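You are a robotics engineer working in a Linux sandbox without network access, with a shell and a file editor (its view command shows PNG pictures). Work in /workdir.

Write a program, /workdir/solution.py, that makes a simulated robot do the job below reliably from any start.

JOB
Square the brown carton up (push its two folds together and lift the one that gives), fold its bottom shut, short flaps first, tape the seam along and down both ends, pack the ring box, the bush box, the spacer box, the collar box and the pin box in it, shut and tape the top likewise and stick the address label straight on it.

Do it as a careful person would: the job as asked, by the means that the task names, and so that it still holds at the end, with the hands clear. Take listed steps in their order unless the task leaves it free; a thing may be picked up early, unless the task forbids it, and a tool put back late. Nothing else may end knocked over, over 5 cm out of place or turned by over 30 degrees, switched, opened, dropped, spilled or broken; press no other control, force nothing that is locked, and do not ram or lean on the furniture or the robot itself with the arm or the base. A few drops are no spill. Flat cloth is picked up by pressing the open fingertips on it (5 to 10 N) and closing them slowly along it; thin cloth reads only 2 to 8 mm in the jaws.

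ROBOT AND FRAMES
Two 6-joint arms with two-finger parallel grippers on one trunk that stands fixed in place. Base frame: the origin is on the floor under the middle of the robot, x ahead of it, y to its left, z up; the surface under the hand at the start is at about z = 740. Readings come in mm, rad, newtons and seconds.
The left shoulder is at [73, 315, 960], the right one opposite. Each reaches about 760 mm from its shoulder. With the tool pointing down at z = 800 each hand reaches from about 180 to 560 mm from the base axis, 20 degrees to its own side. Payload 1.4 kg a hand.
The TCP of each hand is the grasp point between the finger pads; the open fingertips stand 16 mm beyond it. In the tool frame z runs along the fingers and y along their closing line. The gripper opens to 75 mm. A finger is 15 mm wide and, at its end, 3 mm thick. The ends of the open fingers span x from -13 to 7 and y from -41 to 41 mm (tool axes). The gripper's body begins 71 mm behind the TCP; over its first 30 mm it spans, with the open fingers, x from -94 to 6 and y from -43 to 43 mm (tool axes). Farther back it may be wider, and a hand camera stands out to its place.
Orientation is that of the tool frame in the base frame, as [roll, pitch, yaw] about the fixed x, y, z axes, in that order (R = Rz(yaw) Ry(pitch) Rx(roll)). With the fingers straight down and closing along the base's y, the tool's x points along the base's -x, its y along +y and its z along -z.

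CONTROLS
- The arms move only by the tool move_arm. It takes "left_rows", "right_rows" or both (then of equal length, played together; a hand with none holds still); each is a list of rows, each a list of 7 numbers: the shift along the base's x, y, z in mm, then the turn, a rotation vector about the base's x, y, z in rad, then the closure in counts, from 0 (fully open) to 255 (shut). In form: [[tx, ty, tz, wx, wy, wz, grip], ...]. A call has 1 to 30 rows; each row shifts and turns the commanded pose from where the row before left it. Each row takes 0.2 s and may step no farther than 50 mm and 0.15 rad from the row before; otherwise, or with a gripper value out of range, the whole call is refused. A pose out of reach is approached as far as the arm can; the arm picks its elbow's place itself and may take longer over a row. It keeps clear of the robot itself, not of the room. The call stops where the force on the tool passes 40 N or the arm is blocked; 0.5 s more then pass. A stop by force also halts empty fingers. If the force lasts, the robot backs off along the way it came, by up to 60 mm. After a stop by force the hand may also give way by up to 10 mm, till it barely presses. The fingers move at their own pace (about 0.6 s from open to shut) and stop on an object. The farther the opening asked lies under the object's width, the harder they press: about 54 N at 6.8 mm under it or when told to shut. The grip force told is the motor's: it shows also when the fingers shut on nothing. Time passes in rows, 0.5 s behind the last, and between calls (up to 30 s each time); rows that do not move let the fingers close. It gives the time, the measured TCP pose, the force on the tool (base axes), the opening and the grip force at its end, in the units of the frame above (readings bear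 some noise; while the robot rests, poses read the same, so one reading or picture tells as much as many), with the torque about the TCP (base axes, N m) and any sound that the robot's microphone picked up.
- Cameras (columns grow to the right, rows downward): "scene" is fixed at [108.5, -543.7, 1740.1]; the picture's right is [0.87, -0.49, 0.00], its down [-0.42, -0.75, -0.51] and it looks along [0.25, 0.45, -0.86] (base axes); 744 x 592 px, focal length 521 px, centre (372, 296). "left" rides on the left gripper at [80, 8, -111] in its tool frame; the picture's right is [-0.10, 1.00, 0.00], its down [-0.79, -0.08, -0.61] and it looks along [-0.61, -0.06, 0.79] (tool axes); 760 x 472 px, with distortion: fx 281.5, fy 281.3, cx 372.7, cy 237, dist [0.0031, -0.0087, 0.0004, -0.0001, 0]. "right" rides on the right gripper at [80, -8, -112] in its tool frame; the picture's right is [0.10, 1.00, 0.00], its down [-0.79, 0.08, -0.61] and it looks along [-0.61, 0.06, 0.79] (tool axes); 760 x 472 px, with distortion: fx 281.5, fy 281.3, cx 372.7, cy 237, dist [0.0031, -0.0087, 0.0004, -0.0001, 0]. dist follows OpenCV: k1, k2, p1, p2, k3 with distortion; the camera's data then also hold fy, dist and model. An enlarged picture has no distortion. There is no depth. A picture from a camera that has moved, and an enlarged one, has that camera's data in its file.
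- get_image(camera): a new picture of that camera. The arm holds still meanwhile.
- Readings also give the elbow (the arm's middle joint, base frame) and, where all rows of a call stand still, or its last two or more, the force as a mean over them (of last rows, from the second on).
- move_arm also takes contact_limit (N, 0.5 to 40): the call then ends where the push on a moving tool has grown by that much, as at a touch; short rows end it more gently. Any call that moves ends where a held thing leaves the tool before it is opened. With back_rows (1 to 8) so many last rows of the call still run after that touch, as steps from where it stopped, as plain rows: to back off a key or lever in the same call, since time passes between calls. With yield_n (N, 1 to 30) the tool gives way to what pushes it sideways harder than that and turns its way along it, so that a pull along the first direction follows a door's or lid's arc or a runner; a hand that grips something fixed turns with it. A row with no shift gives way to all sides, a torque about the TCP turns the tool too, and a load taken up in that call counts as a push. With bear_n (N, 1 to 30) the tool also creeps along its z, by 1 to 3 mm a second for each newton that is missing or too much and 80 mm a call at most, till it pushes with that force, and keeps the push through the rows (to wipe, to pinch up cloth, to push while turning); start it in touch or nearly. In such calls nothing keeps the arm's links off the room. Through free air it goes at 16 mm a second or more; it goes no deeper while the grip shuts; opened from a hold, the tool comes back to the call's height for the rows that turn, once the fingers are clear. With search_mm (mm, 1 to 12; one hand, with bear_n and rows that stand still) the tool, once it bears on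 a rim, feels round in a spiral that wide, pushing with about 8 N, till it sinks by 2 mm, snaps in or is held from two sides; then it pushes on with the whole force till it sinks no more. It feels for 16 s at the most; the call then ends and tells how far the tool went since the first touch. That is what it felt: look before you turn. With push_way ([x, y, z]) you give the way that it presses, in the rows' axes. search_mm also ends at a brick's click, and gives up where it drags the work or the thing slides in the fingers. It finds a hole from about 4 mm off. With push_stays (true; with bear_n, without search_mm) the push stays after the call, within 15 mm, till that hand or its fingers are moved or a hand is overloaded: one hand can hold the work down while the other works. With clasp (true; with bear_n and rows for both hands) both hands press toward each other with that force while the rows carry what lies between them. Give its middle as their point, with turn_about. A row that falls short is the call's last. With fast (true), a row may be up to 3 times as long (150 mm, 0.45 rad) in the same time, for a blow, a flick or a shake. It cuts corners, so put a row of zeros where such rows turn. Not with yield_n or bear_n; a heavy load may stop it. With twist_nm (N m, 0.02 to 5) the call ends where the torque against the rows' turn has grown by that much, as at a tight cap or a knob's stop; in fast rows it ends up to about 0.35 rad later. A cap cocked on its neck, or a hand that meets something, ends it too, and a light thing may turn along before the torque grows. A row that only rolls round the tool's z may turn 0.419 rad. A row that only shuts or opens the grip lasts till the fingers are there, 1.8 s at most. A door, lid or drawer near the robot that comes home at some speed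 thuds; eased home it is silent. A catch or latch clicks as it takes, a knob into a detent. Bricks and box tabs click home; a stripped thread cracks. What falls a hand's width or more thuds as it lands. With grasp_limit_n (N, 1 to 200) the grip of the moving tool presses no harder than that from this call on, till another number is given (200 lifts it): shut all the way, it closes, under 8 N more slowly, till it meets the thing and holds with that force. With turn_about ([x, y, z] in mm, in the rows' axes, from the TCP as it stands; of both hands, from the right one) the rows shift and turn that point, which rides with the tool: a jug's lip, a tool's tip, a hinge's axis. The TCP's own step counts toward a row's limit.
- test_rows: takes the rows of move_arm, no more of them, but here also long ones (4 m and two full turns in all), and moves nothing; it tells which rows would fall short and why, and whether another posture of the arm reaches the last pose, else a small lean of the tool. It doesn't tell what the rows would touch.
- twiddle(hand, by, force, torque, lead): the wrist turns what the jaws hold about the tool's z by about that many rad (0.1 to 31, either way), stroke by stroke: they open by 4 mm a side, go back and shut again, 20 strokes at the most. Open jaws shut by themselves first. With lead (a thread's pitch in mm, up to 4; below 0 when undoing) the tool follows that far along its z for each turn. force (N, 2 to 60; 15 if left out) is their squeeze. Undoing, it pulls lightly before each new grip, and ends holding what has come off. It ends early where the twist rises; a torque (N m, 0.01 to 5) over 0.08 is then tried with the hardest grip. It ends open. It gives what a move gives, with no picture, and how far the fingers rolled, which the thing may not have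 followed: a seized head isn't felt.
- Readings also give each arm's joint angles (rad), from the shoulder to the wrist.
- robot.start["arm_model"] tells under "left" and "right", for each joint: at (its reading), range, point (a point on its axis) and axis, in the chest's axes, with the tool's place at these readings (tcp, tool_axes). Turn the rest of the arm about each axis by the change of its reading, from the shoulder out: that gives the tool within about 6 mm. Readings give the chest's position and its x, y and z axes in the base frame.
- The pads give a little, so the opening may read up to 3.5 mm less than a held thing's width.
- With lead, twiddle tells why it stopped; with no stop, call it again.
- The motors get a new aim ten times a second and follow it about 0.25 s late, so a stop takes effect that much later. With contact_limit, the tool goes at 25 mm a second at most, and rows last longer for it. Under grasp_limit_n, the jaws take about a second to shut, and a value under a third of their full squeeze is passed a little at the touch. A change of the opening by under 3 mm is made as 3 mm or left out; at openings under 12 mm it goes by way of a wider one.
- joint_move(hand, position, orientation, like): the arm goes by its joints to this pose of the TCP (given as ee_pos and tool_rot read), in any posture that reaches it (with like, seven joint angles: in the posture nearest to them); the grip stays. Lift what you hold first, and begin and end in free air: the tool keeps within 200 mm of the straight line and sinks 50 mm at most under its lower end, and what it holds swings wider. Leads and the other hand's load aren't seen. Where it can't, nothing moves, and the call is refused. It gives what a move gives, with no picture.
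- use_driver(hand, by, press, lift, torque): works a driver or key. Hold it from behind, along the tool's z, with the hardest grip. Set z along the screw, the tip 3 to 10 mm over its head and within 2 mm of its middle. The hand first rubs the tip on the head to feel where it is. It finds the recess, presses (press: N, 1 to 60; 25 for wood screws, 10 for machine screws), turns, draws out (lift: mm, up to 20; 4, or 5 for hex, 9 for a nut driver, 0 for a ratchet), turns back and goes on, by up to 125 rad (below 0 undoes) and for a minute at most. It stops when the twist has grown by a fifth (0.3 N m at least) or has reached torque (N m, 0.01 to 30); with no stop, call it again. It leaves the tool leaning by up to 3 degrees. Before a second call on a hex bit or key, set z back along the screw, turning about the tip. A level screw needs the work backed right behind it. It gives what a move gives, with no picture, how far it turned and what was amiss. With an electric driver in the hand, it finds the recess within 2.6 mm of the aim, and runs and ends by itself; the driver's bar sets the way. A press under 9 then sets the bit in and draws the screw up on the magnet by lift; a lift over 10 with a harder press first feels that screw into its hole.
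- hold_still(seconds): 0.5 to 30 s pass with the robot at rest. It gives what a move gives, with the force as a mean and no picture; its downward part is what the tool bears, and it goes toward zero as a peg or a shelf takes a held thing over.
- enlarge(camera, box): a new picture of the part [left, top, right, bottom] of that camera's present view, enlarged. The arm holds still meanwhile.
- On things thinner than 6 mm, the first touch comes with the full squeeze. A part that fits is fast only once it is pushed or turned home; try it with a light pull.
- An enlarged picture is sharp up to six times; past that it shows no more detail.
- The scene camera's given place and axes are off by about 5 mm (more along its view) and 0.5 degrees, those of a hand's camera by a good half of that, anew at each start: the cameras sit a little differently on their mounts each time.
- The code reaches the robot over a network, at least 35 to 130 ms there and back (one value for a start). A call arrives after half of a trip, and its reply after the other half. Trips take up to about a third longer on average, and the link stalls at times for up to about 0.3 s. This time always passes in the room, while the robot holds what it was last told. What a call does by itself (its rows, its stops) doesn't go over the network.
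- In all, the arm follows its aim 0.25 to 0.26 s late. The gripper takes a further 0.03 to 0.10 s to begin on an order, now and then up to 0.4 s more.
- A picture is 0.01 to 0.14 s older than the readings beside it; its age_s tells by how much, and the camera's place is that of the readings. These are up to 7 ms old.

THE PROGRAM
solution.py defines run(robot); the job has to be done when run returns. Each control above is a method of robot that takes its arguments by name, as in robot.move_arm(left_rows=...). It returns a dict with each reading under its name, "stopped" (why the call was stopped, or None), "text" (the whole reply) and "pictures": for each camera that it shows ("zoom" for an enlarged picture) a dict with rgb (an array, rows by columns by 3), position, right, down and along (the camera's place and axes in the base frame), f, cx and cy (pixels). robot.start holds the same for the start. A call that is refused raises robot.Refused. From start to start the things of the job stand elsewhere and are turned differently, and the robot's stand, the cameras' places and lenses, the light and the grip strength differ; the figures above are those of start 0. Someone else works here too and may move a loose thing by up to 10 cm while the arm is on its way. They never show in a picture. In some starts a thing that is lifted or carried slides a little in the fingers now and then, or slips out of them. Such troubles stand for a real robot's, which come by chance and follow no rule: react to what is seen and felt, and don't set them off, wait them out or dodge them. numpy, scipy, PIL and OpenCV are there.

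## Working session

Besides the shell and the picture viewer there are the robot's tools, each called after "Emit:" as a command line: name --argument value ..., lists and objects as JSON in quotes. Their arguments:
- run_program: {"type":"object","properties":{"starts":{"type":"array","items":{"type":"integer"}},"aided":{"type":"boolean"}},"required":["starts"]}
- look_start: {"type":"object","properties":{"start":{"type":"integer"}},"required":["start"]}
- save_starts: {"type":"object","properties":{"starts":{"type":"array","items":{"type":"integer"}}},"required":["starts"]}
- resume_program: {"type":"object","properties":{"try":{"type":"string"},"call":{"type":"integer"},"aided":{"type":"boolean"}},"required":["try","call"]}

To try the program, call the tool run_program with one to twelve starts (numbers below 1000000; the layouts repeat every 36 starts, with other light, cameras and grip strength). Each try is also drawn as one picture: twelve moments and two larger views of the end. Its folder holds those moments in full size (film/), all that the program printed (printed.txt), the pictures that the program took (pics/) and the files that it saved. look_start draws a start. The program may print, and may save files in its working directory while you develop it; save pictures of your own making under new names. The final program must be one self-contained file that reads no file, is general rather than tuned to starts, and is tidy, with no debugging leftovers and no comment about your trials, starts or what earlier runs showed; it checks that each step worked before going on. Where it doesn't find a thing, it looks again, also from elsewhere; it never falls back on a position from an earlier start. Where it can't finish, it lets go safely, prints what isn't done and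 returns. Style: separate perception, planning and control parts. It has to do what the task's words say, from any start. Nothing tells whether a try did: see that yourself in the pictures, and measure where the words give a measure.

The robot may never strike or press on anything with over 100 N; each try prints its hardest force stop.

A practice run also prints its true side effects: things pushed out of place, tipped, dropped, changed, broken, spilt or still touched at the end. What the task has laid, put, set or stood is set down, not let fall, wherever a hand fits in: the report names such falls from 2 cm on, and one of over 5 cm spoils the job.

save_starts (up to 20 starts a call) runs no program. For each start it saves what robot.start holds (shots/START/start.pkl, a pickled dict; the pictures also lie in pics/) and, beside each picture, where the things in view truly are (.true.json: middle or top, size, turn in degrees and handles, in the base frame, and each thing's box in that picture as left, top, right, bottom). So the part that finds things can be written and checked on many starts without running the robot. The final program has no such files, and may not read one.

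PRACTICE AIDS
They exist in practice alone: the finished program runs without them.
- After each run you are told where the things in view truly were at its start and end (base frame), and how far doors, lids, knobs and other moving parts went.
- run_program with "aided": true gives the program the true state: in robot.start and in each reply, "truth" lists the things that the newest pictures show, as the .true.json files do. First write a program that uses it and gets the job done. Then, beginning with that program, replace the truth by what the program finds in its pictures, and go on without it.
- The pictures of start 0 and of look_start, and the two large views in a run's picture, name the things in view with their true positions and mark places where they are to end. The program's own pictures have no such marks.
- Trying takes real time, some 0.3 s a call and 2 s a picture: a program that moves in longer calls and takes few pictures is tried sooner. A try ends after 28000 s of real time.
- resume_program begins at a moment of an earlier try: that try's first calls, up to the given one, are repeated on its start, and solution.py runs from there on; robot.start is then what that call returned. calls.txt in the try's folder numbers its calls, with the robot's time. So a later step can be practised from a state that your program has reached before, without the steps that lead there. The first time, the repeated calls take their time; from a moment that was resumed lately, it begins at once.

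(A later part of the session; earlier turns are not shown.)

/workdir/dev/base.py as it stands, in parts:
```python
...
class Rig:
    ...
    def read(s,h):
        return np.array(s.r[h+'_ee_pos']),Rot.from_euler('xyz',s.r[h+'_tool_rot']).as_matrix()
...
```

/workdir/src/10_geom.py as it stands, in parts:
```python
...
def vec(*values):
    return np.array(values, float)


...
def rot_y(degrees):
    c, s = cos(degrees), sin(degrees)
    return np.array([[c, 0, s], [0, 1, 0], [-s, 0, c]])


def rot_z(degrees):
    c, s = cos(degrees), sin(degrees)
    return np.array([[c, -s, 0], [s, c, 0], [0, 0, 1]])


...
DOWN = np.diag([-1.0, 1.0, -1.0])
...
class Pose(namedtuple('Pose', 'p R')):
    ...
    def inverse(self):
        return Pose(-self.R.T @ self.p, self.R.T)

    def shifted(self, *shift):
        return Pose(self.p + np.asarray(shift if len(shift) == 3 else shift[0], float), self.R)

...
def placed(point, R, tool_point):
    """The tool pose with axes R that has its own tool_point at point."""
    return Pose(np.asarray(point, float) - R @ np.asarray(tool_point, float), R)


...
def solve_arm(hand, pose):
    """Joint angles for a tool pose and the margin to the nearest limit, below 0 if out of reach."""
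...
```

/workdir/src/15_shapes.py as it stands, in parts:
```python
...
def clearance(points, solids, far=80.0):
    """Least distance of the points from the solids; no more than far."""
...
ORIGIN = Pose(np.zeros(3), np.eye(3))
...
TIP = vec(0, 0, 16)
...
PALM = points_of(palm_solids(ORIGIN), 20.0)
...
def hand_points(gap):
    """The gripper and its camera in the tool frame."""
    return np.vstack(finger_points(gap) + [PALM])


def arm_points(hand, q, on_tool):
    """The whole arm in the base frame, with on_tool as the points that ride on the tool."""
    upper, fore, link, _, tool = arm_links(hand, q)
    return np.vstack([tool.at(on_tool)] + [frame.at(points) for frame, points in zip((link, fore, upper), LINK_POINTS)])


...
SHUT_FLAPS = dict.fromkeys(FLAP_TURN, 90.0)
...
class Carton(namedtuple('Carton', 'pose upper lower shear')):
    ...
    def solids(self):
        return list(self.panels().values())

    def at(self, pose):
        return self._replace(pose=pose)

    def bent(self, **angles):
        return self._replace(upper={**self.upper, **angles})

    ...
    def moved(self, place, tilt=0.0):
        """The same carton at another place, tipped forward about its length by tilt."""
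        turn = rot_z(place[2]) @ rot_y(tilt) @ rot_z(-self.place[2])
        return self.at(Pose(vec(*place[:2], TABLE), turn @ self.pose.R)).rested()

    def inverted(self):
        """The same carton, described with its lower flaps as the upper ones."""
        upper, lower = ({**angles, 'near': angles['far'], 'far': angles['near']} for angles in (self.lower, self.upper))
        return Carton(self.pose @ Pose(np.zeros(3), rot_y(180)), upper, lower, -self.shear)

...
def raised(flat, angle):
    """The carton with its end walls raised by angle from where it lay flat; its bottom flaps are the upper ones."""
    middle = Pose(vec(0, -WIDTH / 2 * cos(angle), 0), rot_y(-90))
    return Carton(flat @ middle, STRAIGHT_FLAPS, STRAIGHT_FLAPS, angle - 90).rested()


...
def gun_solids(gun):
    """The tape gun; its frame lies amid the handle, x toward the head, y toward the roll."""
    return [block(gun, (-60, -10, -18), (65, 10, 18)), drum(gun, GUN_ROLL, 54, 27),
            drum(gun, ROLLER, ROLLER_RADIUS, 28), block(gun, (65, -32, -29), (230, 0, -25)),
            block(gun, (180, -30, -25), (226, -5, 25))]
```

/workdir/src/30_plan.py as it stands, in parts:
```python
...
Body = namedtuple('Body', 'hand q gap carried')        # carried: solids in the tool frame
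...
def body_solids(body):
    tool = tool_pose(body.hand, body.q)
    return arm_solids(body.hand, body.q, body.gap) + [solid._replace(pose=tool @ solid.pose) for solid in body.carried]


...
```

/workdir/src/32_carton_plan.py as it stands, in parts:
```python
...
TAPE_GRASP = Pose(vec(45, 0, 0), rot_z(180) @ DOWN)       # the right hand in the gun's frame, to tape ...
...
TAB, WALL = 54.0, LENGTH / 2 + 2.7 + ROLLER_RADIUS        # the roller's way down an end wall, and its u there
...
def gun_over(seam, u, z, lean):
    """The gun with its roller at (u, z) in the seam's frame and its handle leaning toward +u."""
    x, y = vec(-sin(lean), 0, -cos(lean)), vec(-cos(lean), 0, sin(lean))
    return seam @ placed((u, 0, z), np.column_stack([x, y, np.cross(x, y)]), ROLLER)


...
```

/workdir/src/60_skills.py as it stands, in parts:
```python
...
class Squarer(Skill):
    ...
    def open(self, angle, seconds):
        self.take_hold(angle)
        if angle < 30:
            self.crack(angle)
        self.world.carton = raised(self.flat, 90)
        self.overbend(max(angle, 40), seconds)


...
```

```bash
cd /workdir; cat > /tmp/p.py <<'E'
exec(open('/workdir/dev/lib.py').read())
lying=raised(ORIGIN,90); standing=lying.moved(lying.place,90); closed=standing.bent(**SHUT_FLAPS)
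tipped=closed.moved(closed.place,90); full=tipped.moved(tipped.place,90).inverted().bent(**SHUT_FLAPS)
on=hand_points(10); gun=gun_solids(TAPE_GRASP.inverse())
def study(c,place,lean):
    c=c.moved(vec(*place)); S=c.seam; B=[]; m=99
    for u,z in ((146,-14),(WALL,-TAB)):
        q,sp=solve_arm('right',gun_over(S,u,z,lean)@TAPE_GRASP); B+=body_solids(Body('right',q,20,gun)); m=min(m,sp)
    out=[]
    for u,w,yaw,ln,roll in product((-60,-20,20,60),(-55,0,55),range(-100,1,20),(20,32,44,54),(-90,-45,0,45,180)):
        p=placed(S.at(u,w,0),rot_z(yaw)@rot_y(-ln)@DOWN@rot_z(roll),TIP); q,sp=solve_arm('left',p); sp=min(sp,solve_arm('left',p.shifted(0,0,25))[1])
        if sp>6:
            P=arm_points('left',q,on); out.append((min(clearance(P,B,150),3*clearance(p.at(PALM),c.solids())),sp,(u,w,yaw,ln,roll),q))
    out.sort(key=lambda o:-o[0]); print(place,lean,'right margin %.0f'%m)
    for o in out[:2]+[o for o in out if o[2][3]<40][:2]: print('    %.0f %.0f'%o[:2],o[2],o[3])
for place in ((460,-58,32),(400,-58,32),(460,-108,32),(420,-58,16)): study(closed,place,62)
study(closed,(460,-58,32),75); study(full,(460,-58,32),62); study(full,(400,-58,32),62)
E
python3 /tmp/p.py
```

```text
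(460, -58, 32) 62 right margin 34
    18 66 (20, 0, -40, 44, -45) [37.2 22.2 97.5 16.3 88.1 43. ]
    17 28 (60, -55, -80, 32, 45) [ 29.9  29.6  78.9  49.6  66.  -90.4]
    17 28 (60, -55, -80, 32, 45) [ 29.9  29.6  78.9  49.6  66.  -90.4]
    16 18 (60, -55, -20, 20, -90) [30.1 30.2 77.8 52.3 93.4 99.5]
(400, -58, 32) 62 right margin 33
    17 51 (60, 55, -40, 32, -45) [ 49.6  10.2 106.6  31.6  95.1  53.1]
    16 47 (20, 55, -20, 54, -45) [ 59.9   9.1 120.2   4.2 121.3  71.2]
    17 51 (60, 55, -40, 32, -45) [ 49.6  10.2 106.6  31.6  95.1  53.1]
    15 43 (60, 55, -20, 32, -45) [ 53.9  10.8 105.2  36.5 107.2  74.7]
(460, -108, 32) 62 right margin 28
    29 64 (20, 55, -40, 44, -45) [49.3 26.6 91.1 18.7 96.5 51.7]
    27 53 (20, 0, -20, 44, -45) [ 47.2  29.4  86.3  23.6 108.5  65.3]
    24 12 (20, -55, -20, 32, -90) [ 38.6  35.3  74.9  39.2  99.7 105.9]
    23 42 (20, 55, -60, 32, -90) [43.4 34.5 76.3 38.3 81.3 75.8]
(420, -58, 16) 62 right margin 26
    10 50 (20, 55, -40, 54, -45) [ 48.    6.4 125.   -5.2  96.4  49.7]
    7 55 (20, 55, -60, 54, 0) [ 45.9   8.2 120.2  -1.6  78.6  -8.4]
    3 51 (60, 55, -40, 32, -45) [ 43.8  11.1 105.5  31.4  92.   48.2]
    -1 48 (60, 55, -20, 32, -45) [ 48.1  11.  105.2  34.9 104.5  69.4]
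(460, -58, 32) 75 right margin 29
    23 45 (60, -55, -80, 54, 0) [ 21.9  26.3  92.4  25.2  46.6 -43.4]
    22 51 (60, 55, -20, 44, -45) [ 49.2  11.3 111.1  17.5 109.8  66.9]
    21 40 (60, -55, -40, 32, -90) [26.3 23.9 92.4 32.5 82.8 78.3]
    16 19 (60, -55, -20, 32, -90) [31.  20.4 97.3 30.7 95.8 99.3]
(460, -58, 32) 62 right margin 20
    35 46 (20, -55, -80, 54, 0) [ 24.8  39.6  91.9  10.2  48.4 -40.2]
    28 31 (20, -55, -80, 44, 45) [ 29.   36.7  93.1  18.9  57.3 -86.6]
    28 52 (20, -55, -60, 32, -90) [25.8 43.6 80.1 28.9 72.7 60.1]
    28 38 (60, -55, -60, 20, -90) [25.6 43.7 74.8 44.8 78.9 57.2]
(400, -58, 32) 62 right margin 19
    27 51 (20, 0, -20, 44, -45) [ 48.8  21.7 118.9  -0.9 109.5  66.5]
    27 26 (20, 55, -100, 44, 45) [ 44.1  24.6 112.2  14.7  54.9 -91.7]
    27 42 (20, 55, -60, 32, -90) [ 44.1  24.6 112.1  12.3  81.7  76.5]
    24 66 (20, 0, -40, 32, -45) [ 42.6  26.8 104.6  16.6  91.4  47.2]
```

```bash
cd /workdir; wc -l src/*.py; cat src/32_carton_plan.py
```

```text
   183 src/10_geom.py
   247 src/15_shapes.py
   182 src/20_views.py
   209 src/22_fitting.py
   143 src/24_things.py
    72 src/26_carton.py
    30 src/28_world.py
   139 src/30_plan.py
   239 src/32_carton_plan.py
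   217 src/34_table_plan.py
   253 src/40_ctrl.py
   110 src/50_moves.py
   149 src/55_eyes.py
   378 src/60_skills.py
   307 src/70_job.py
  2858 total


# =============================================================================
# Planning: how the hands work the carton
# =============================================================================

# ----------------------------------------------------------------------------- squaring it up

def drag_pose(hand, flat, height):
    """A fingertip over the flat carton."""
    return flat @ placed((0, 70 if hand == 'left' else -200, height), rot_y(-12) @ DOWN, TIP)


def drag_path(flat, goal, solids):
    """Frames through which the flat carton slides to its goal with most room from the solids."""
    def path_by(detour):
        via = flat.toward(goal, 0.5)
        via = Pose(via.p + (*detour[:2], 0), flat.toward(goal, detour[2]).R)
        return [a.toward(b, share) for a, b in ((flat, via), (via, goal)) for share in (0.25, 0.5, 0.75, 1)]

    def room(detour):
        return clearance(points_of([flat_solids(frame)[0] for frame in path_by(detour)], 20.0), solids)

    detours = product((0, -25, 25), (0, -25, -50), (0.5, 0.1, 0.9))
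    return path_by(best_of([(math.hypot(x, y) / 20 + abs(share - 0.5), (x, y, share)) for x, y, share in detours], room, 20)[0])


def stop_pose(flat, y, z=-1.0):
    """The left fingertips on the table, as a stop for the left fold."""
    return flat @ placed((0, y, z), rot_x(-48) @ DOWN, (0, 3, 16))


def straddle_pose(flat, angle, gap, y=0.0, z=-1.0):
    """The right fingers astride the right fold, when the end walls are raised by angle."""
    lean = np.interp(angle, (8, 25, 80, 135), (25, 40, 38, 22))
    fold = vec(0, -LENGTH / 2 - WIDTH * cos(angle), 2 * CARD + WIDTH * sin(angle))
    return flat @ placed(fold + (0, y + gap * cos(lean), z), rot_x(lean) @ DOWN, (0, gap / 2, 16))


def squaring_sweep(flat):
    return sweep(flat_solids(flat) + raised(flat, 135).solids(),
                 left=[stop_pose(flat, 106), stop_pose(flat, 160), stop_pose(flat, 210, 10)],
                 right=[straddle_pose(flat, angle, 20) for angle in (2, 30, 90, 135)])


# ----------------------------------------------------------------------------- moving it

CLASP_GAP = 64.0
STAND_SPOT, TIP_SPOT, SLIDE_SPOT = (0, 35), (-32, 0), (0, 15)       # where the fingertips press on the end walls


def clasp_pose(hand, spot, pitch, slant):
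    """Both fingertips on an end wall at spot (x, z), in the carton's frame.

    The fingers slant toward the way that pitch names; with a slant above 0 their flat side faces the wall."""
    side = SIDE[hand]
    along = vec(cos(pitch), 0, -sin(pitch))
    fingers = cos(slant) * vec(0, -side, 0) + sin(slant) * along
    return placed((spot[0], side * (LENGTH / 2 + 3), spot[1]), axes(fingers, -along), (5 if slant > 0 else -8, 0, 16))


def off_wall(hand, clasp, distance):
    return clasp.shifted(0, SIDE[hand] * distance, 0)


def clasp_line(hand, clasp, path):
    away = off_wall(hand, clasp, 28)
    return [path[0] @ away, path[-1] @ away] + [frame @ clasp for frame in path]


def best_clasp(hand, carton, path, spot, solids):
    """The clasp that has most room all along the carton's path, and that room."""
    own, on_tool = carton.at(ORIGIN).solids(), hand_points(CLASP_GAP)
    options = []
    for pitch, slant in product(range(-180, 180, 10), (-25, -15, 20, 30, 40, 48)):
        clasp = clasp_pose(hand, spot, pitch, slant)
        line = clasp_line(hand, clasp, path)
        if margin(hand, line[:2]) > -5:
            options.append((abs(slant - 25) / 10 - min(margin(hand, line), 20), clasp))

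    def room(clasp):
        postures = [solve_arm(hand, pose) for pose in clasp_line(hand, clasp, path)]
        return min([clearance(clasp.at(PALM), own)] + [min(3 * spare, room_at(hand, q, on_tool, solids)) for q, spare in postures])

    return best_of(options, lambda clasp: 2 * room(clasp), 40) if options else (None, -math.inf)


def slide_path(carton, place):
    return [carton.pose.toward(carton.moved(place).pose, share) for share in np.linspace(0, 1, 5)]


def tumble_path(carton, place):
    """A quarter turn forward about the carton's length, just clear of the table."""
    path = [carton.moved(carton.place + (place - carton.place) * angle / 90, angle).pose for angle in np.linspace(0, 90, 10)]
    return path[:1] + [frame.shifted(0, 0, 13) for frame in path] + path[-1:]


def carry_sweep(carton, path, spot, solids):
    out = sweep([solid for frame in path[::2] + path[-1:] for solid in carton.at(frame).solids()])
    for hand in SIDE:
        clasp, _ = best_clasp(hand, carton, path, spot, solids)
        if clasp is None:
            return out._replace(spare=-90)
        out |= sweep(on_tool=hand_points(CLASP_GAP), **{hand: clasp_line(hand, clasp, path)})
    return out


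# ----------------------------------------------------------------------------- its flaps

def short_pose(hand, rim, angle, out=0.0, aside=0.0):
    """The shut fingertips on the outside of the short flap at the hand's own end."""
    side, lean = SIDE[hand], np.interp(angle, (-75, 0, 110, 172), (68, 55, 42, 2))
    radius, off = np.interp(angle, (-90, 0, 90, 120, 160), (70, 62, 54, 54, 62)), 4.5 + out
    point = (aside * ramp(angle, 0, 60), side * (LENGTH / 2 - radius * sin(angle) + off * cos(angle)), radius * cos(angle) + off * sin(angle))
    turn = rot_z(side * np.interp(angle, (-75, 0), (18, 0))) @ rot_y(-np.interp(angle, (-75, 0, 100), (0, 18, 0)))
    R = turn @ axes((0, -side * sin(lean), -cos(lean)), (0, side, 0))
    return rim @ placed(point, R, (np.interp(angle, (0, 90, 150), (-6, 3, 6)), 0, 16))


def short_entry(hand, rim, angle):
    """From where the hand comes up to that flap."""
    return short_pose(hand, rim, angle, 12).shifted(rim.R @ vec(0, SIDE[hand] * np.interp(angle, (-60, 0, 60), (32, 16, 25)), 0))


def spread_pose(hand, rim, angle, inside=0.0, radius=None):
    """The shut fingertips on the inside of that flap, which leans outward by angle."""
    side, lean, off = SIDE[hand], np.interp(angle, (0, 130), (22, 38)), 3 + inside
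    radius = radius or np.interp(angle, (0, 40), (72, 64))
    point = (0, side * (LENGTH / 2 + radius * sin(angle) - off * cos(angle)), radius * cos(angle) + off * sin(angle))
    return rim @ placed(point, axes((0, -side * sin(lean), -cos(lean)), (0, side, 0)), (3, 0, 16))


LONG_FLAP = {'left': 'far', 'right': 'near'}


def long_pose(hand, rim, angle, out=0.0):
    """The shut fingertips on the outside of the hand's long flap."""
    side, radius = SIDE[hand], 68.0
    off = 4.5 + out + (np.interp(angle, (0, 40), (11, 0)) if hand == 'left' else 2)
    lean = np.interp(angle, (0, 40), (12, 0)) if hand == 'left' else np.interp(angle, (0, 90), (25, 0))
    point = (side * (WIDTH / 2 - radius * sin(angle) + off * cos(angle)), side * 16, CARD + radius * cos(angle) + off * sin(angle))
    return rim @ placed(point, axes(rot_y(-lean) @ vec(0, -side * sin(50), -cos(50)), (0, side, 0)), (3, 0, 16))


def folding_sweep(carton, first=0.0):
    rim = carton.rim
    return sweep(carton.solids(), **{hand: [short_entry(hand, rim, first), long_pose(hand, rim, 0, 22)]
                                     + [short_pose(hand, rim, angle) for angle in (0, 60, 120, 177)]
                                     + [long_pose(hand, rim, angle) for angle in (40, 95)] for hand in SIDE})


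def spreading_sweep(carton):
    rim = carton.rim
    return sweep(carton.bent(left=-130, right=-130).solids(),
                 **{hand: [spread_pose(hand, rim, 0, 35, 115)] + [spread_pose(hand, rim, angle) for angle in (0, 70, 130)]
                    for hand in SIDE})


# ----------------------------------------------------------------------------- tape and label

TAPE_GRASP = Pose(vec(45, 0, 0), rot_z(180) @ DOWN)       # the right hand in the gun's frame, to tape ...
CARRY_GRASP = Pose(vec(10, 0, 0), DOWN)                   # ... and to lay the gun somewhere else
TAB, WALL = 54.0, LENGTH / 2 + 2.7 + ROLLER_RADIUS        # the roller's way down an end wall, and its u there
START_LEAN, END_LEAN = -15.0, 62.0
ROLLER_WAY = ((-200, -25, -20), (-WALL, -TAB, START_LEAN), (-WALL, 18, START_LEAN), (0, 12, 0), (113, 12, 30),
              (142, 17, 50), (146, -14, END_LEAN), (WALL, -TAB, END_LEAN), (190, -10, 58), (200, 60, 45))


def gun_over(seam, u, z, lean):
    """The gun with its roller at (u, z) in the seam's frame and its handle leaning toward +u."""
    x, y = vec(-sin(lean), 0, -cos(lean)), vec(-cos(lean), 0, sin(lean))
    return seam @ placed((u, 0, z), np.column_stack([x, y, np.cross(x, y)]), ROLLER)


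def roof_pose(seam, u, z):
    """The open left hand astride the seam."""
    return seam @ placed((u, 0, z), axes((-sin(48), 0, -cos(48)), (1, 0, 0)), (3, 0, 16))


def best_prop(seam, solids):
    """Where the left fingertips can press on the carton with most room from the solids, and that room."""
    on_tool = hand_points(10)
    options = [(lean / 4 + abs(w) / 10, placed(seam.at(u, w, 0), rot_z(yaw) @ rot_y(-lean) @ DOWN @ rot_z(roll), TIP))
               for u, w, yaw, lean, roll in product((-30, 0, 30), (-30, 0, 30), (-45, -30, -15), (28, 36, 44), (-80, -50, 0))]

    def room(pose):
        q, spare = solve_arm('left', pose)
        return min(2 * spare, clearance(arm_points('left', q, on_tool), solids)) if spare > 0 else spare

    return best_of(options, room, 50)


def taping_sweep(carton):
    seam, on_tool = carton.seam, body_points(Body('right', None, 20, gun_solids(TAPE_GRASP.inverse())))
    return (sweep(carton.solids(), hand_points(72), left=[roof_pose(seam, 0, z) for z in (0, 90)])
            | sweep(on_tool=on_tool, right=[gun_over(seam, *place) @ TAPE_GRASP for place in ROLLER_WAY]))


def label_frame(carton):
    """Where the label goes: on the near flap, beside the tape."""
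    return carton.seam @ Pose(vec(0, 42, 0), rot_z(180))


Pinch = namedtuple('Pinch', 'pitch skew')
PINCH_AT = -44.0
PEEL_WAY = ((-62, 8), (-90, 30), (-108, 70), (-108, 110))


def pinch_pose(label, x, z, pinch):
    """The left fingertips, one above the other, at the label's free end."""
    return label @ placed((x, 0, z), rot_y(pinch.pitch) @ rot_z(pinch.skew) @ axes((1, 0, 0), (0, 1, 0)), TIP)


def peeling_line(label, pinch):
    around = pinch_pose(label, PINCH_AT, -1, pinch)
    return [pinch_pose(label, PINCH_AT - 38, 2, pinch), around] + [pinch_pose(label, x, z, pinch) for x, z in PEEL_WAY]


def best_pinch(label, solids):
    """How the left hand can best take the label from its feeder."""
    on_tool = hand_points(26)
    options = [(skew / 10 + (pitch - 20) / 3, Pinch(pitch, skew)) for skew, pitch in product((0, 15, 28, 38, 45), (20, 26, 32, 38))]

    def room(pinch):
        postures = [solve_arm('left', pose) for pose in peeling_line(label, pinch)]
        return min(min(2.5 * spare, room_at('left', q, on_tool, solids)) for q, spare in postures)

    return best_of(options, room, 22)[0]


def dab_pose(label, x, z):
    """The right fingertips over the label."""
    return label @ placed((x, 0, z), rot_z(-22) @ axes((-sin(35), 0, -cos(35)), (1, 0, 0)), TIP)


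def labelling_sweep(carton):
    label = label_frame(carton)
    return sweep(left=[pinch_pose(label, x, z, Pinch(28, 20)) for x, z in ((PINCH_AT, 70), (PINCH_AT, 8), (-100, 25))],
                 right=[dab_pose(label, x, z) for x, z in ((70, 50), (42, 0), (-38, 0))])
```

```bash
cd /workdir; cat src/60_skills.py
```

```text
# =============================================================================
# Control: the hands' skills
# =============================================================================

class Skill:
    def __init__(self, mover):
        self.mover, self.rig, self.world = mover, mover.rig, mover.world


class Porter(Skill):
    """Picks up and sets down the boxes and the tape gun."""

    def hover(self, grasp, pose):
        self.rig.jaws(**{grasp.hand: grasp.gap})
        self.mover.travel(**{grasp.hand: (pose @ grasp.hold).backed(HOVER)})

    def pick(self, grasp, pose, solids, weight, middle):
        """Lift the thing at pose, which is made of the solids and has its weight at middle."""
        hand, tool, arm = grasp.hand, pose @ grasp.hold, self.rig[grasp.hand]
        self.mover.travel(**{hand: tool.backed(HOVER)})
        self.mover.move(80, **{hand: tool.backed(26)})
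        self.rig.settle(hand)
        self.mover.move(50, **{hand: tool})
        self.rig.settle(hand, within=2.5, tries=1)
        self.rig.jaws(3, **{hand: 0})
        if abs(arm.opening - grasp.width + 1.5) > 5:
            self.rig.jaws(2, **{hand: grasp.gap})
            self.mover.move(80, **{hand: tool.backed(HOVER)})
            raise Trouble('the grasp missed')
        held = pose @ grasp.held
        arm.carried, arm.load = seen_from(held, solids), (weight, held.local(middle))
        self.mover.move(80, **{hand: [tool.shifted(0, 0, 20), held.shifted(0, 0, 30).backed(30)]})

    def lower(self, hand, tool):
        """Ease what the hand holds onto its support."""
        self.rig.settle(hand)
        self.mover.move(45, **{hand: tool.shifted(0, 0, -1)})
        self.rig[hand].load = None
        self.mover.move(**{hand: tool})

    def release(self, hand, gap):
        self.rig[hand].carried, self.rig[hand].load = [], None
        self.rig.jaws(2, **{hand: gap})

    def put(self, grasp, pose):
        """Set the thing down on the table at pose."""
        hand, tool = grasp.hand, pose @ grasp.held
        self.mover.travel(**{hand: tool.shifted(0, 0, 50)})
        self.mover.move(80, **{hand: tool.shifted(0, 0, 14)})
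        self.lower(hand, tool)
        self.release(hand, grasp.width + 12)
        self.mover.move(90, **{hand: tool.backed(HOVER)})

    def pack(self, grasp, way):
        """Take the box along its way into the carton and leave it there; the hand ends above the carton."""
        hand, line = grasp.hand, [frame @ grasp.held for frame in way]
        self.mover.travel(**{hand: line[0]})
        self.mover.move(**{hand: line[1:3]})
        self.rig.settle(hand)
        self.mover.move(80, **{hand: line[3:5]})
        self.lower(hand, line[5])
        self.release(hand, grasp.width + 7)
        self.mover.move(80, **{hand: line[4:1:-1]})


class Squarer(Skill):
    """Opens the flat carton: the left fingertips stop one fold while the right ones lift the other."""

    STOP, OVERBENT = LENGTH / 2 + 1, 138.0

    def __init__(self, mover):
        super().__init__(mover)
        self.flat, self.gap = flat_frame(self.world.carton), 16.0

    def hover(self):
        self.rig.jaws(left=0, right=0)
        self.mover.travel(**{hand: drag_pose(hand, self.flat, 50) for hand in SIDE})

    def drag(self, path):
        push = {hand: pressing(-5 * UP) for hand in SIDE}
        self.hover()
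        self.mover.move(50, **{hand: drag_pose(hand, self.flat, 14) for hand in SIDE})
        self.mover.move(40, push=push, rest=1, **{hand: drag_pose(hand, self.flat, 9) for hand in SIDE})
        self.mover.move(80, push=push, **{hand: [drag_pose(hand, frame, 9) for frame in path] for hand in SIDE})
        self.flat, self.world.carton = path[-1], raised(path[-1], FLAT)
        self.mover.move(60, **{hand: drag_pose(hand, self.flat, 50) for hand in SIDE})

    def straddle(self, angle, y=0.0, z=-1.0):
        return straddle_pose(self.flat, angle, self.gap, y, z)

    def squeeze(self, angles, force, lift, speed=40, rest=0, stop=STOP, y=0.0):
        """Push the folds together while the right one goes through the angles."""
        push = {'left': pressing(self.flat.R @ vec(0, -force, -2.5 - max(lift, 0))), 'right': pressing(self.flat.R @ vec(0, force, lift))}
        self.mover.move(speed, push=push, rest=rest, left=stop_pose(self.flat, stop), right=[self.straddle(angle, y) for angle in angles])

    def take_hold(self, angle):
        """Get the fingers to both folds of the carton, whose end walls are raised by angle."""
        self.gap, off = (16.0, -7) if angle < 30 else (30.0, -3)
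        self.rig.jaws(left=0, right=self.gap)
        self.mover.travel(left=stop_pose(self.flat, 146, 30), right=self.straddle(angle, off, 5).backed(30))
        self.mover.move(50, left=stop_pose(self.flat, 146, 4), right=self.straddle(angle, off, 6))
        self.rig.settle(*SIDE)
        self.squeeze([angle], 0, -2, 30, 1, 144, off)
        if angle < 30:
            self.squeeze([angle], 0, -2, 35, 0, 106, 12)
            felt = self.flat.local(self.rig['left'].pose.at(0, 3, 16))[1]
            self.flat = self.flat.shifted(self.flat.R[:, 1] * (felt - self.STOP))
        else:
            self.squeeze([angle], 0, -2, 35)

    def crack(self, angle):
        """Push the folds together and lift the one that gives."""
        self.squeeze([angle], 8, -2, 30, 2)
        self.squeeze([max(angle, 9)], 12, 1)
        for force in (17, 23):
            self.squeeze([max(angle, 10)], force, force / 12, rest=2)
        self.squeeze([max(angle, 12)], 7, 0.6, rest=1)
        self.squeeze(np.linspace(max(angle, 20), 40, 3), 5.5, 0, 60)

    def overbend(self, angle, seconds):
        """Fold the carton past square and hold it there, so that it springs back to square."""
        self.gap = 26.0
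        self.rig['right'].grip = closure(self.gap)
        if angle < 85:
            self.squeeze(np.linspace(angle + 5, 90, 7), 5, -1, 70)
        self.squeeze(np.linspace(95, 108, 3), 4.5, -3, 50)
        angles = np.linspace(110, self.OVERBENT, 8)
        self.mover.move(40, push={'right': pressing(self.flat.R @ vec(0, 2, -7))}, right=[self.straddle(angle) for angle in angles],
                        left=[stop_pose(self.flat, 98 + 78 * math.tan(rad(angle - 90)), 3) for angle in angles])
        self.rig.call('hold_still', seconds=max(0.5, seconds))
        self.mover.move(60, left=stop_pose(self.flat, 210, 30), right=[self.straddle(angle, -2, 2) for angle in np.linspace(130, 100, 5)])
        self.mover.move(60, right=[self.straddle(90, -10, 20), self.straddle(85, -40, 45)])

    def open(self, angle, seconds):
        self.take_hold(angle)
        if angle < 30:
            self.crack(angle)
        self.world.carton = raised(self.flat, 90)
        self.overbend(max(angle, 40), seconds)


class Folder(Skill):
    """Bends the upper flaps with shut fingertips."""

    def __init__(self, mover):
        super().__init__(mover)
        self.rim, self.angles = self.world.carton.rim, self.world.carton.upper

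    def flap_push(self, hand, kind, force, first):
        """A push square to a flap that grows to force as the flap turns from its first angle."""
        way, hinge, lag, span = {short_pose: (vec(0, 1, 0), vec(0, LENGTH / 2, 0), 0, 60),
                                 spread_pose: (vec(0, -1, 0), vec(0, LENGTH / 2, 0), 0, 60),
                                 long_pose: (vec(1, 0, 0), vec(WIDTH / 2, 0, 0), -5, 25)}[kind]
        way, hinge = SIDE[hand] * way, SIDE[hand] * hinge

        def push(pose):
            tip = self.rim.local(pose.at(TIP)) - hinge
            angle = wrap(deg(math.atan2(-tip @ way, tip[2])) - 50) + 50
            return wrench(pose, -force * ramp(angle - first, lag, lag + span) * self.rim.R @ (cos(angle) * way + sin(angle) * UP), TIP)

        return push

    def turn(self, kind, force, spans, rest=0, first=0.0, **options):
        """Take the hands' flaps of one kind through their spans of angles."""
        self.mover.move(70, push={hand: self.flap_push(hand, kind, force, first) for hand in spans}, rest=rest,
                        **{hand: [kind(hand, self.rim, angle, **options.get(hand, {})) for angle in np.linspace(*span, 10)]
                           for hand, span in spans.items()})

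    def leave(self, kind, start, end, hands):
        """Let the flaps spring back and take the hands off."""
        self.mover.move(80, **{hand: [kind(hand, self.rim, angle) for angle in np.linspace(start, end, 7)]
                               + [kind(hand, self.rim, end).shifted(self.rim.R @ vec(0, 80 * SIDE[hand], 50))] for hand in hands})

    def bent(self, **angles):
        self.world.carton = self.world.carton.bent(**angles)

    def reach_shorts(self, hands):
        self.rig.jaws(**dict.fromkeys(hands, 0))
        self.mover.travel(**{hand: short_entry(hand, self.rim, self.angles[hand]) for hand in hands})
        self.mover.move(60, **{hand: short_pose(hand, self.rim, self.angles[hand], 7) for hand in hands})
        self.rig.settle(*hands)

    def reach_longs(self, hands):
        """Get the fingertips behind the long flaps; gives the angles to start from."""
        starts = {hand: min(self.angles[LONG_FLAP[hand]], 40) for hand in hands}
        self.rig.jaws(**dict.fromkeys(hands, 0))
        self.mover.travel(**{hand: long_pose(hand, self.rim, angle, 20) for hand, angle in starts.items()})
        self.rig.settle(*hands)
        return starts

    def crease_shorts(self, hands):
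        """Fold short flaps far into the empty carton, so that they stay down."""
        self.reach_shorts(hands)
        self.turn(short_pose, 5, {hand: (self.angles[hand], 177) for hand in hands})
        self.bent(**dict.fromkeys(hands, 100))
        self.leave(short_pose, 177, 75, hands)

    def crease_longs(self, starts=None, seconds=0.5):
        """Press both long flaps shut, so that they stay half shut."""
        self.turn(long_pose, 6, {hand: (angle, 95) for hand, angle in (starts or self.reach_longs(SIDE)).items()}, rest=1)
        self.rig.call('hold_still', seconds=seconds)
        self.bent(near=45, far=45)
        self.leave(long_pose, 90, 30, SIDE)

    def spread(self, hands):
        """Bend short flaps outward, out of the way of the packing."""
        starts = {hand: -self.angles[hand] for hand in hands}
        self.rig.jaws(**dict.fromkeys(hands, 0))
        self.mover.travel(**{hand: spread_pose(hand, self.rim, angle, 35, 115) for hand, angle in starts.items()})
        self.mover.move(60, **{hand: spread_pose(hand, self.rim, angle, 30, 72) for hand, angle in starts.items()})
        self.rig.settle(*hands)
        self.turn(spread_pose, 3.5, {hand: (angle, 130) for hand, angle in starts.items()})
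        self.bent(**dict.fromkeys(hands, -66))
        self.mover.move(80, **{hand: [spread_pose(hand, self.rim, angle) for angle in np.linspace(130, 50, 6)]
                               + [spread_pose(hand, self.rim, 45, 10, 100)] for hand in hands})

    def close_over_goods(self):
        """Fold the right short flap to stay, and hold the left one down until a long flap lies over it."""
        spans = {hand: (self.angles[hand], 97) for hand in SIDE}
        self.reach_shorts(SIDE)
        self.turn(short_pose, 3, spans, first=min(self.angles[hand] for hand in SIDE) - 5, left={'aside': 28})
        self.turn(short_pose, 5, {'right': (97, 177)})
        self.bent(left=97, right=100)
        self.leave(short_pose, 177, 75, ['right'])
        self.turn(long_pose, 4, {'right': (self.reach_longs(['right'])['right'], 42)})
        self.bent(near=42, left=60)
        held = self.rig['left'].aim
        self.mover.move(80, left=[held.shifted(self.rim.R @ vec(0, y, z)) for y, z in ((15, 12), (110, 45))])
        self.turn(long_pose, 4, {'left': (self.reach_longs(['left'])['left'], 42)})
        self.crease_longs(dict.fromkeys(SIDE, 42))


class Taper(Skill):
    """Runs the tape gun over the carton: up the right end, along the seam and down the left end."""

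    def __init__(self, mover):
        super().__init__(mover)
        self.seam, self.grasp = self.world.carton.seam, TAPE_GRASP
        self.prop = None        # where the left hand holds the carton down

    @property
    def roller(self):
        return self.seam.local((self.rig['right'].pose @ self.grasp.inverse()).at(ROLLER))

    def hand(self, u, z, lean):
        return gun_over(self.seam, u, z, lean) @ self.grasp

    def roll(self, *places, push=(0, 0), speed=35, rest=0):
        """Move the roller through places (u, z, lean), pushing along u and z. Gives what was heard."""
        routes = {'right': [self.hand(*place) for place in places]}
        pushes = {'right': pressing(self.seam.R @ vec(push[0], 0, push[1]), self.grasp.inverse().at(ROLLER))}
        if self.prop:
            routes['left'], pushes['left'] = self.prop, pressing(self.seam.R @ vec(-0.4 * push[0], 0, -11))
        self.mover.move(speed, push=pushes, rest=rest, **routes)
        return self.rig.heard

    def anchor(self, axis, expected):
        """Shift the seam's frame to where the roller feels the carton."""
        self.seam = self.seam.shifted(self.seam.R[:, axis] * (self.roller[axis] - expected))

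    def press_on(self, place, way, forces):
        """Press the roller on ever harder until the tape is heard to take; gives the force that it needed."""
        for force in forces:
            heard = self.roll(place, push=force * vec(*way), rest=1)
            if way[0]:
                self.anchor(0, place[0])
            if heard:
                break
        return force

    def hold_flaps(self):
        self.rig.jaws(left=72)
        self.mover.travel(right=self.hand(*ROLLER_WAY[0]), left=roof_pose(self.seam, 10, 95))
        self.mover.move(80, left=roof_pose(self.seam, 0, 68))
        self.rig.settle(*SIDE)
        for z, force, gap in ((27, 5, 72), (6, 9, 60), (1, 11, 36)):
            self.rig['left'].grip = closure(gap)
            self.mover.move(50, push={'left': pressing(-force * UP)}, rest=1, left=roof_pose(self.seam, 0, z))
        self.prop = self.rig['left'].aim
        self.world.carton = self.world.carton.bent(**SHUT_FLAPS)

    def let_go(self, *line):
        self.prop = None
        self.mover.move(70, left=line)
        self.rig['left'].grip = closure(10)
        self.mover.travel(left=tool_pose('left', ASIDE))

    def first_end(self):
        self.roll((-160, -TAB, START_LEAN), speed=70)
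        self.rig.settle('right')
        force = self.press_on((-WALL, -TAB, START_LEAN), (1, 0), range(2, 8))
        self.roll((-WALL, -10, START_LEAN), push=(force + 0.5, 0))
        self.anchor(0, -WALL)
        self.roll((-WALL - 3, -8, START_LEAN), (-WALL, 18, START_LEAN), (-98, 20, START_LEAN), speed=50)

    def along_seam(self):
        force = self.press_on((-100, 12, -12), (0, -1), range(2, 7))
        self.roll((-50, 12, -10), push=(0.5, -force - 0.5))
        self.let_go(roof_pose(self.seam, 6, 12), roof_pose(self.seam, 40, 45))
        self.roll((0, 12, 0), (60, 12, 15), (113, 12, 30), push=(0.5, -6.5), speed=45)
        self.anchor(2, 12)

    def second_end(self):
        self.roll((115, 18, 30), (142, 17, 50), (146, -14, END_LEAN), speed=45)
        self.rig.settle('right')
        body = self.rig['right'].body
        lowest = body._replace(q=solve_arm('right', self.hand(WALL, -TAB, END_LEAN))[0])
        prop, _ = best_prop(self.seam, body_solids(body) + body_solids(lowest))
        self.mover.travel(left=prop.shifted(0, 0, 25))
        self.prop = prop
        self.roll((138, -14, END_LEAN), rest=1)
        force = self.press_on((WALL, -14, END_LEAN), (-1, 0), range(3, 8))
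        self.roll((WALL, -TAB, END_LEAN), push=(-force - 0.7, 0))
        self.roll((WALL + 6, -TAB, END_LEAN))
        self.let_go(prop.shifted(0, 0, 30))
        self.roll(*ROLLER_WAY[-2:], speed=80)

    def tape(self):
        self.hold_flaps()
        self.first_end()
        self.along_seam()
        self.second_end()


class Labeller(Skill):
    """Takes the label with the left hand and presses it on with the right one."""

    def __init__(self, mover):
        super().__init__(mover)
        self.pinch = best_pinch(self.world.label, self.world.solids('feeder'))
        self.target = label_frame(self.world.carton)

    def left(self, x, z, pitch=28):
        return pinch_pose(self.target, x, z, self.pinch._replace(pitch=pitch))

    def peel(self):
        line = peeling_line(self.world.label, self.pinch)
        self.rig.jaws(left=26, right=0)
        self.mover.travel(left=line[0])
        self.rig.settle('left')
        self.mover.move(40, left=line[1])
        self.rig.settle('left')
        self.rig.jaws(3, left=0)
        self.mover.move(50, left=line[2:])
        level = pinch_pose(ORIGIN, PINCH_AT, 0, self.pinch._replace(pitch=0))
        self.rig['left'].carried = seen_from(level, [block(ORIGIN, (-57, -38, -25), (50, 38, 5))])

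    def bring(self):
        self.mover.travel(left=self.left(PINCH_AT, 85, 20), right=dab_pose(self.target, 120, 70))
        self.rig.settle('left')

    def dab(self, x, force=6):
        self.mover.move(50, right=dab_pose(self.target, x, 14))
        self.rig.settle('right')
        self.mover.move(30, push={'right': pressing(-force * UP)}, rest=2, right=dab_pose(self.target, x, 0))

    def lift_dab(self, x, z=14):
        self.mover.move(40, right=dab_pose(self.target, x, z))

    def stick(self):
        self.mover.move(40, left=self.left(PINCH_AT, 45, 20))
        self.rig.settle('left', within=1.0)
        self.mover.move(30, left=[self.left(PINCH_AT, 15, 20), self.left(PINCH_AT, 8)])
        self.rig.settle('left')
        self.lift_dab(55, 40)
        self.dab(42, 5)
        self.lift_dab(42)
        self.dab(5)
        self.rig['left'].carried = []
        self.rig.jaws(2, left=9)
        self.mover.move(30, left=[self.left(-57, 10), self.left(-72, 12), self.left(-100, 20)])
        self.mover.move(left=self.left(-130, 75))
        self.lift_dab(5)
        self.lift_dab(-38, 25)
        self.dab(-38)
        self.lift_dab(-38, 50)
```

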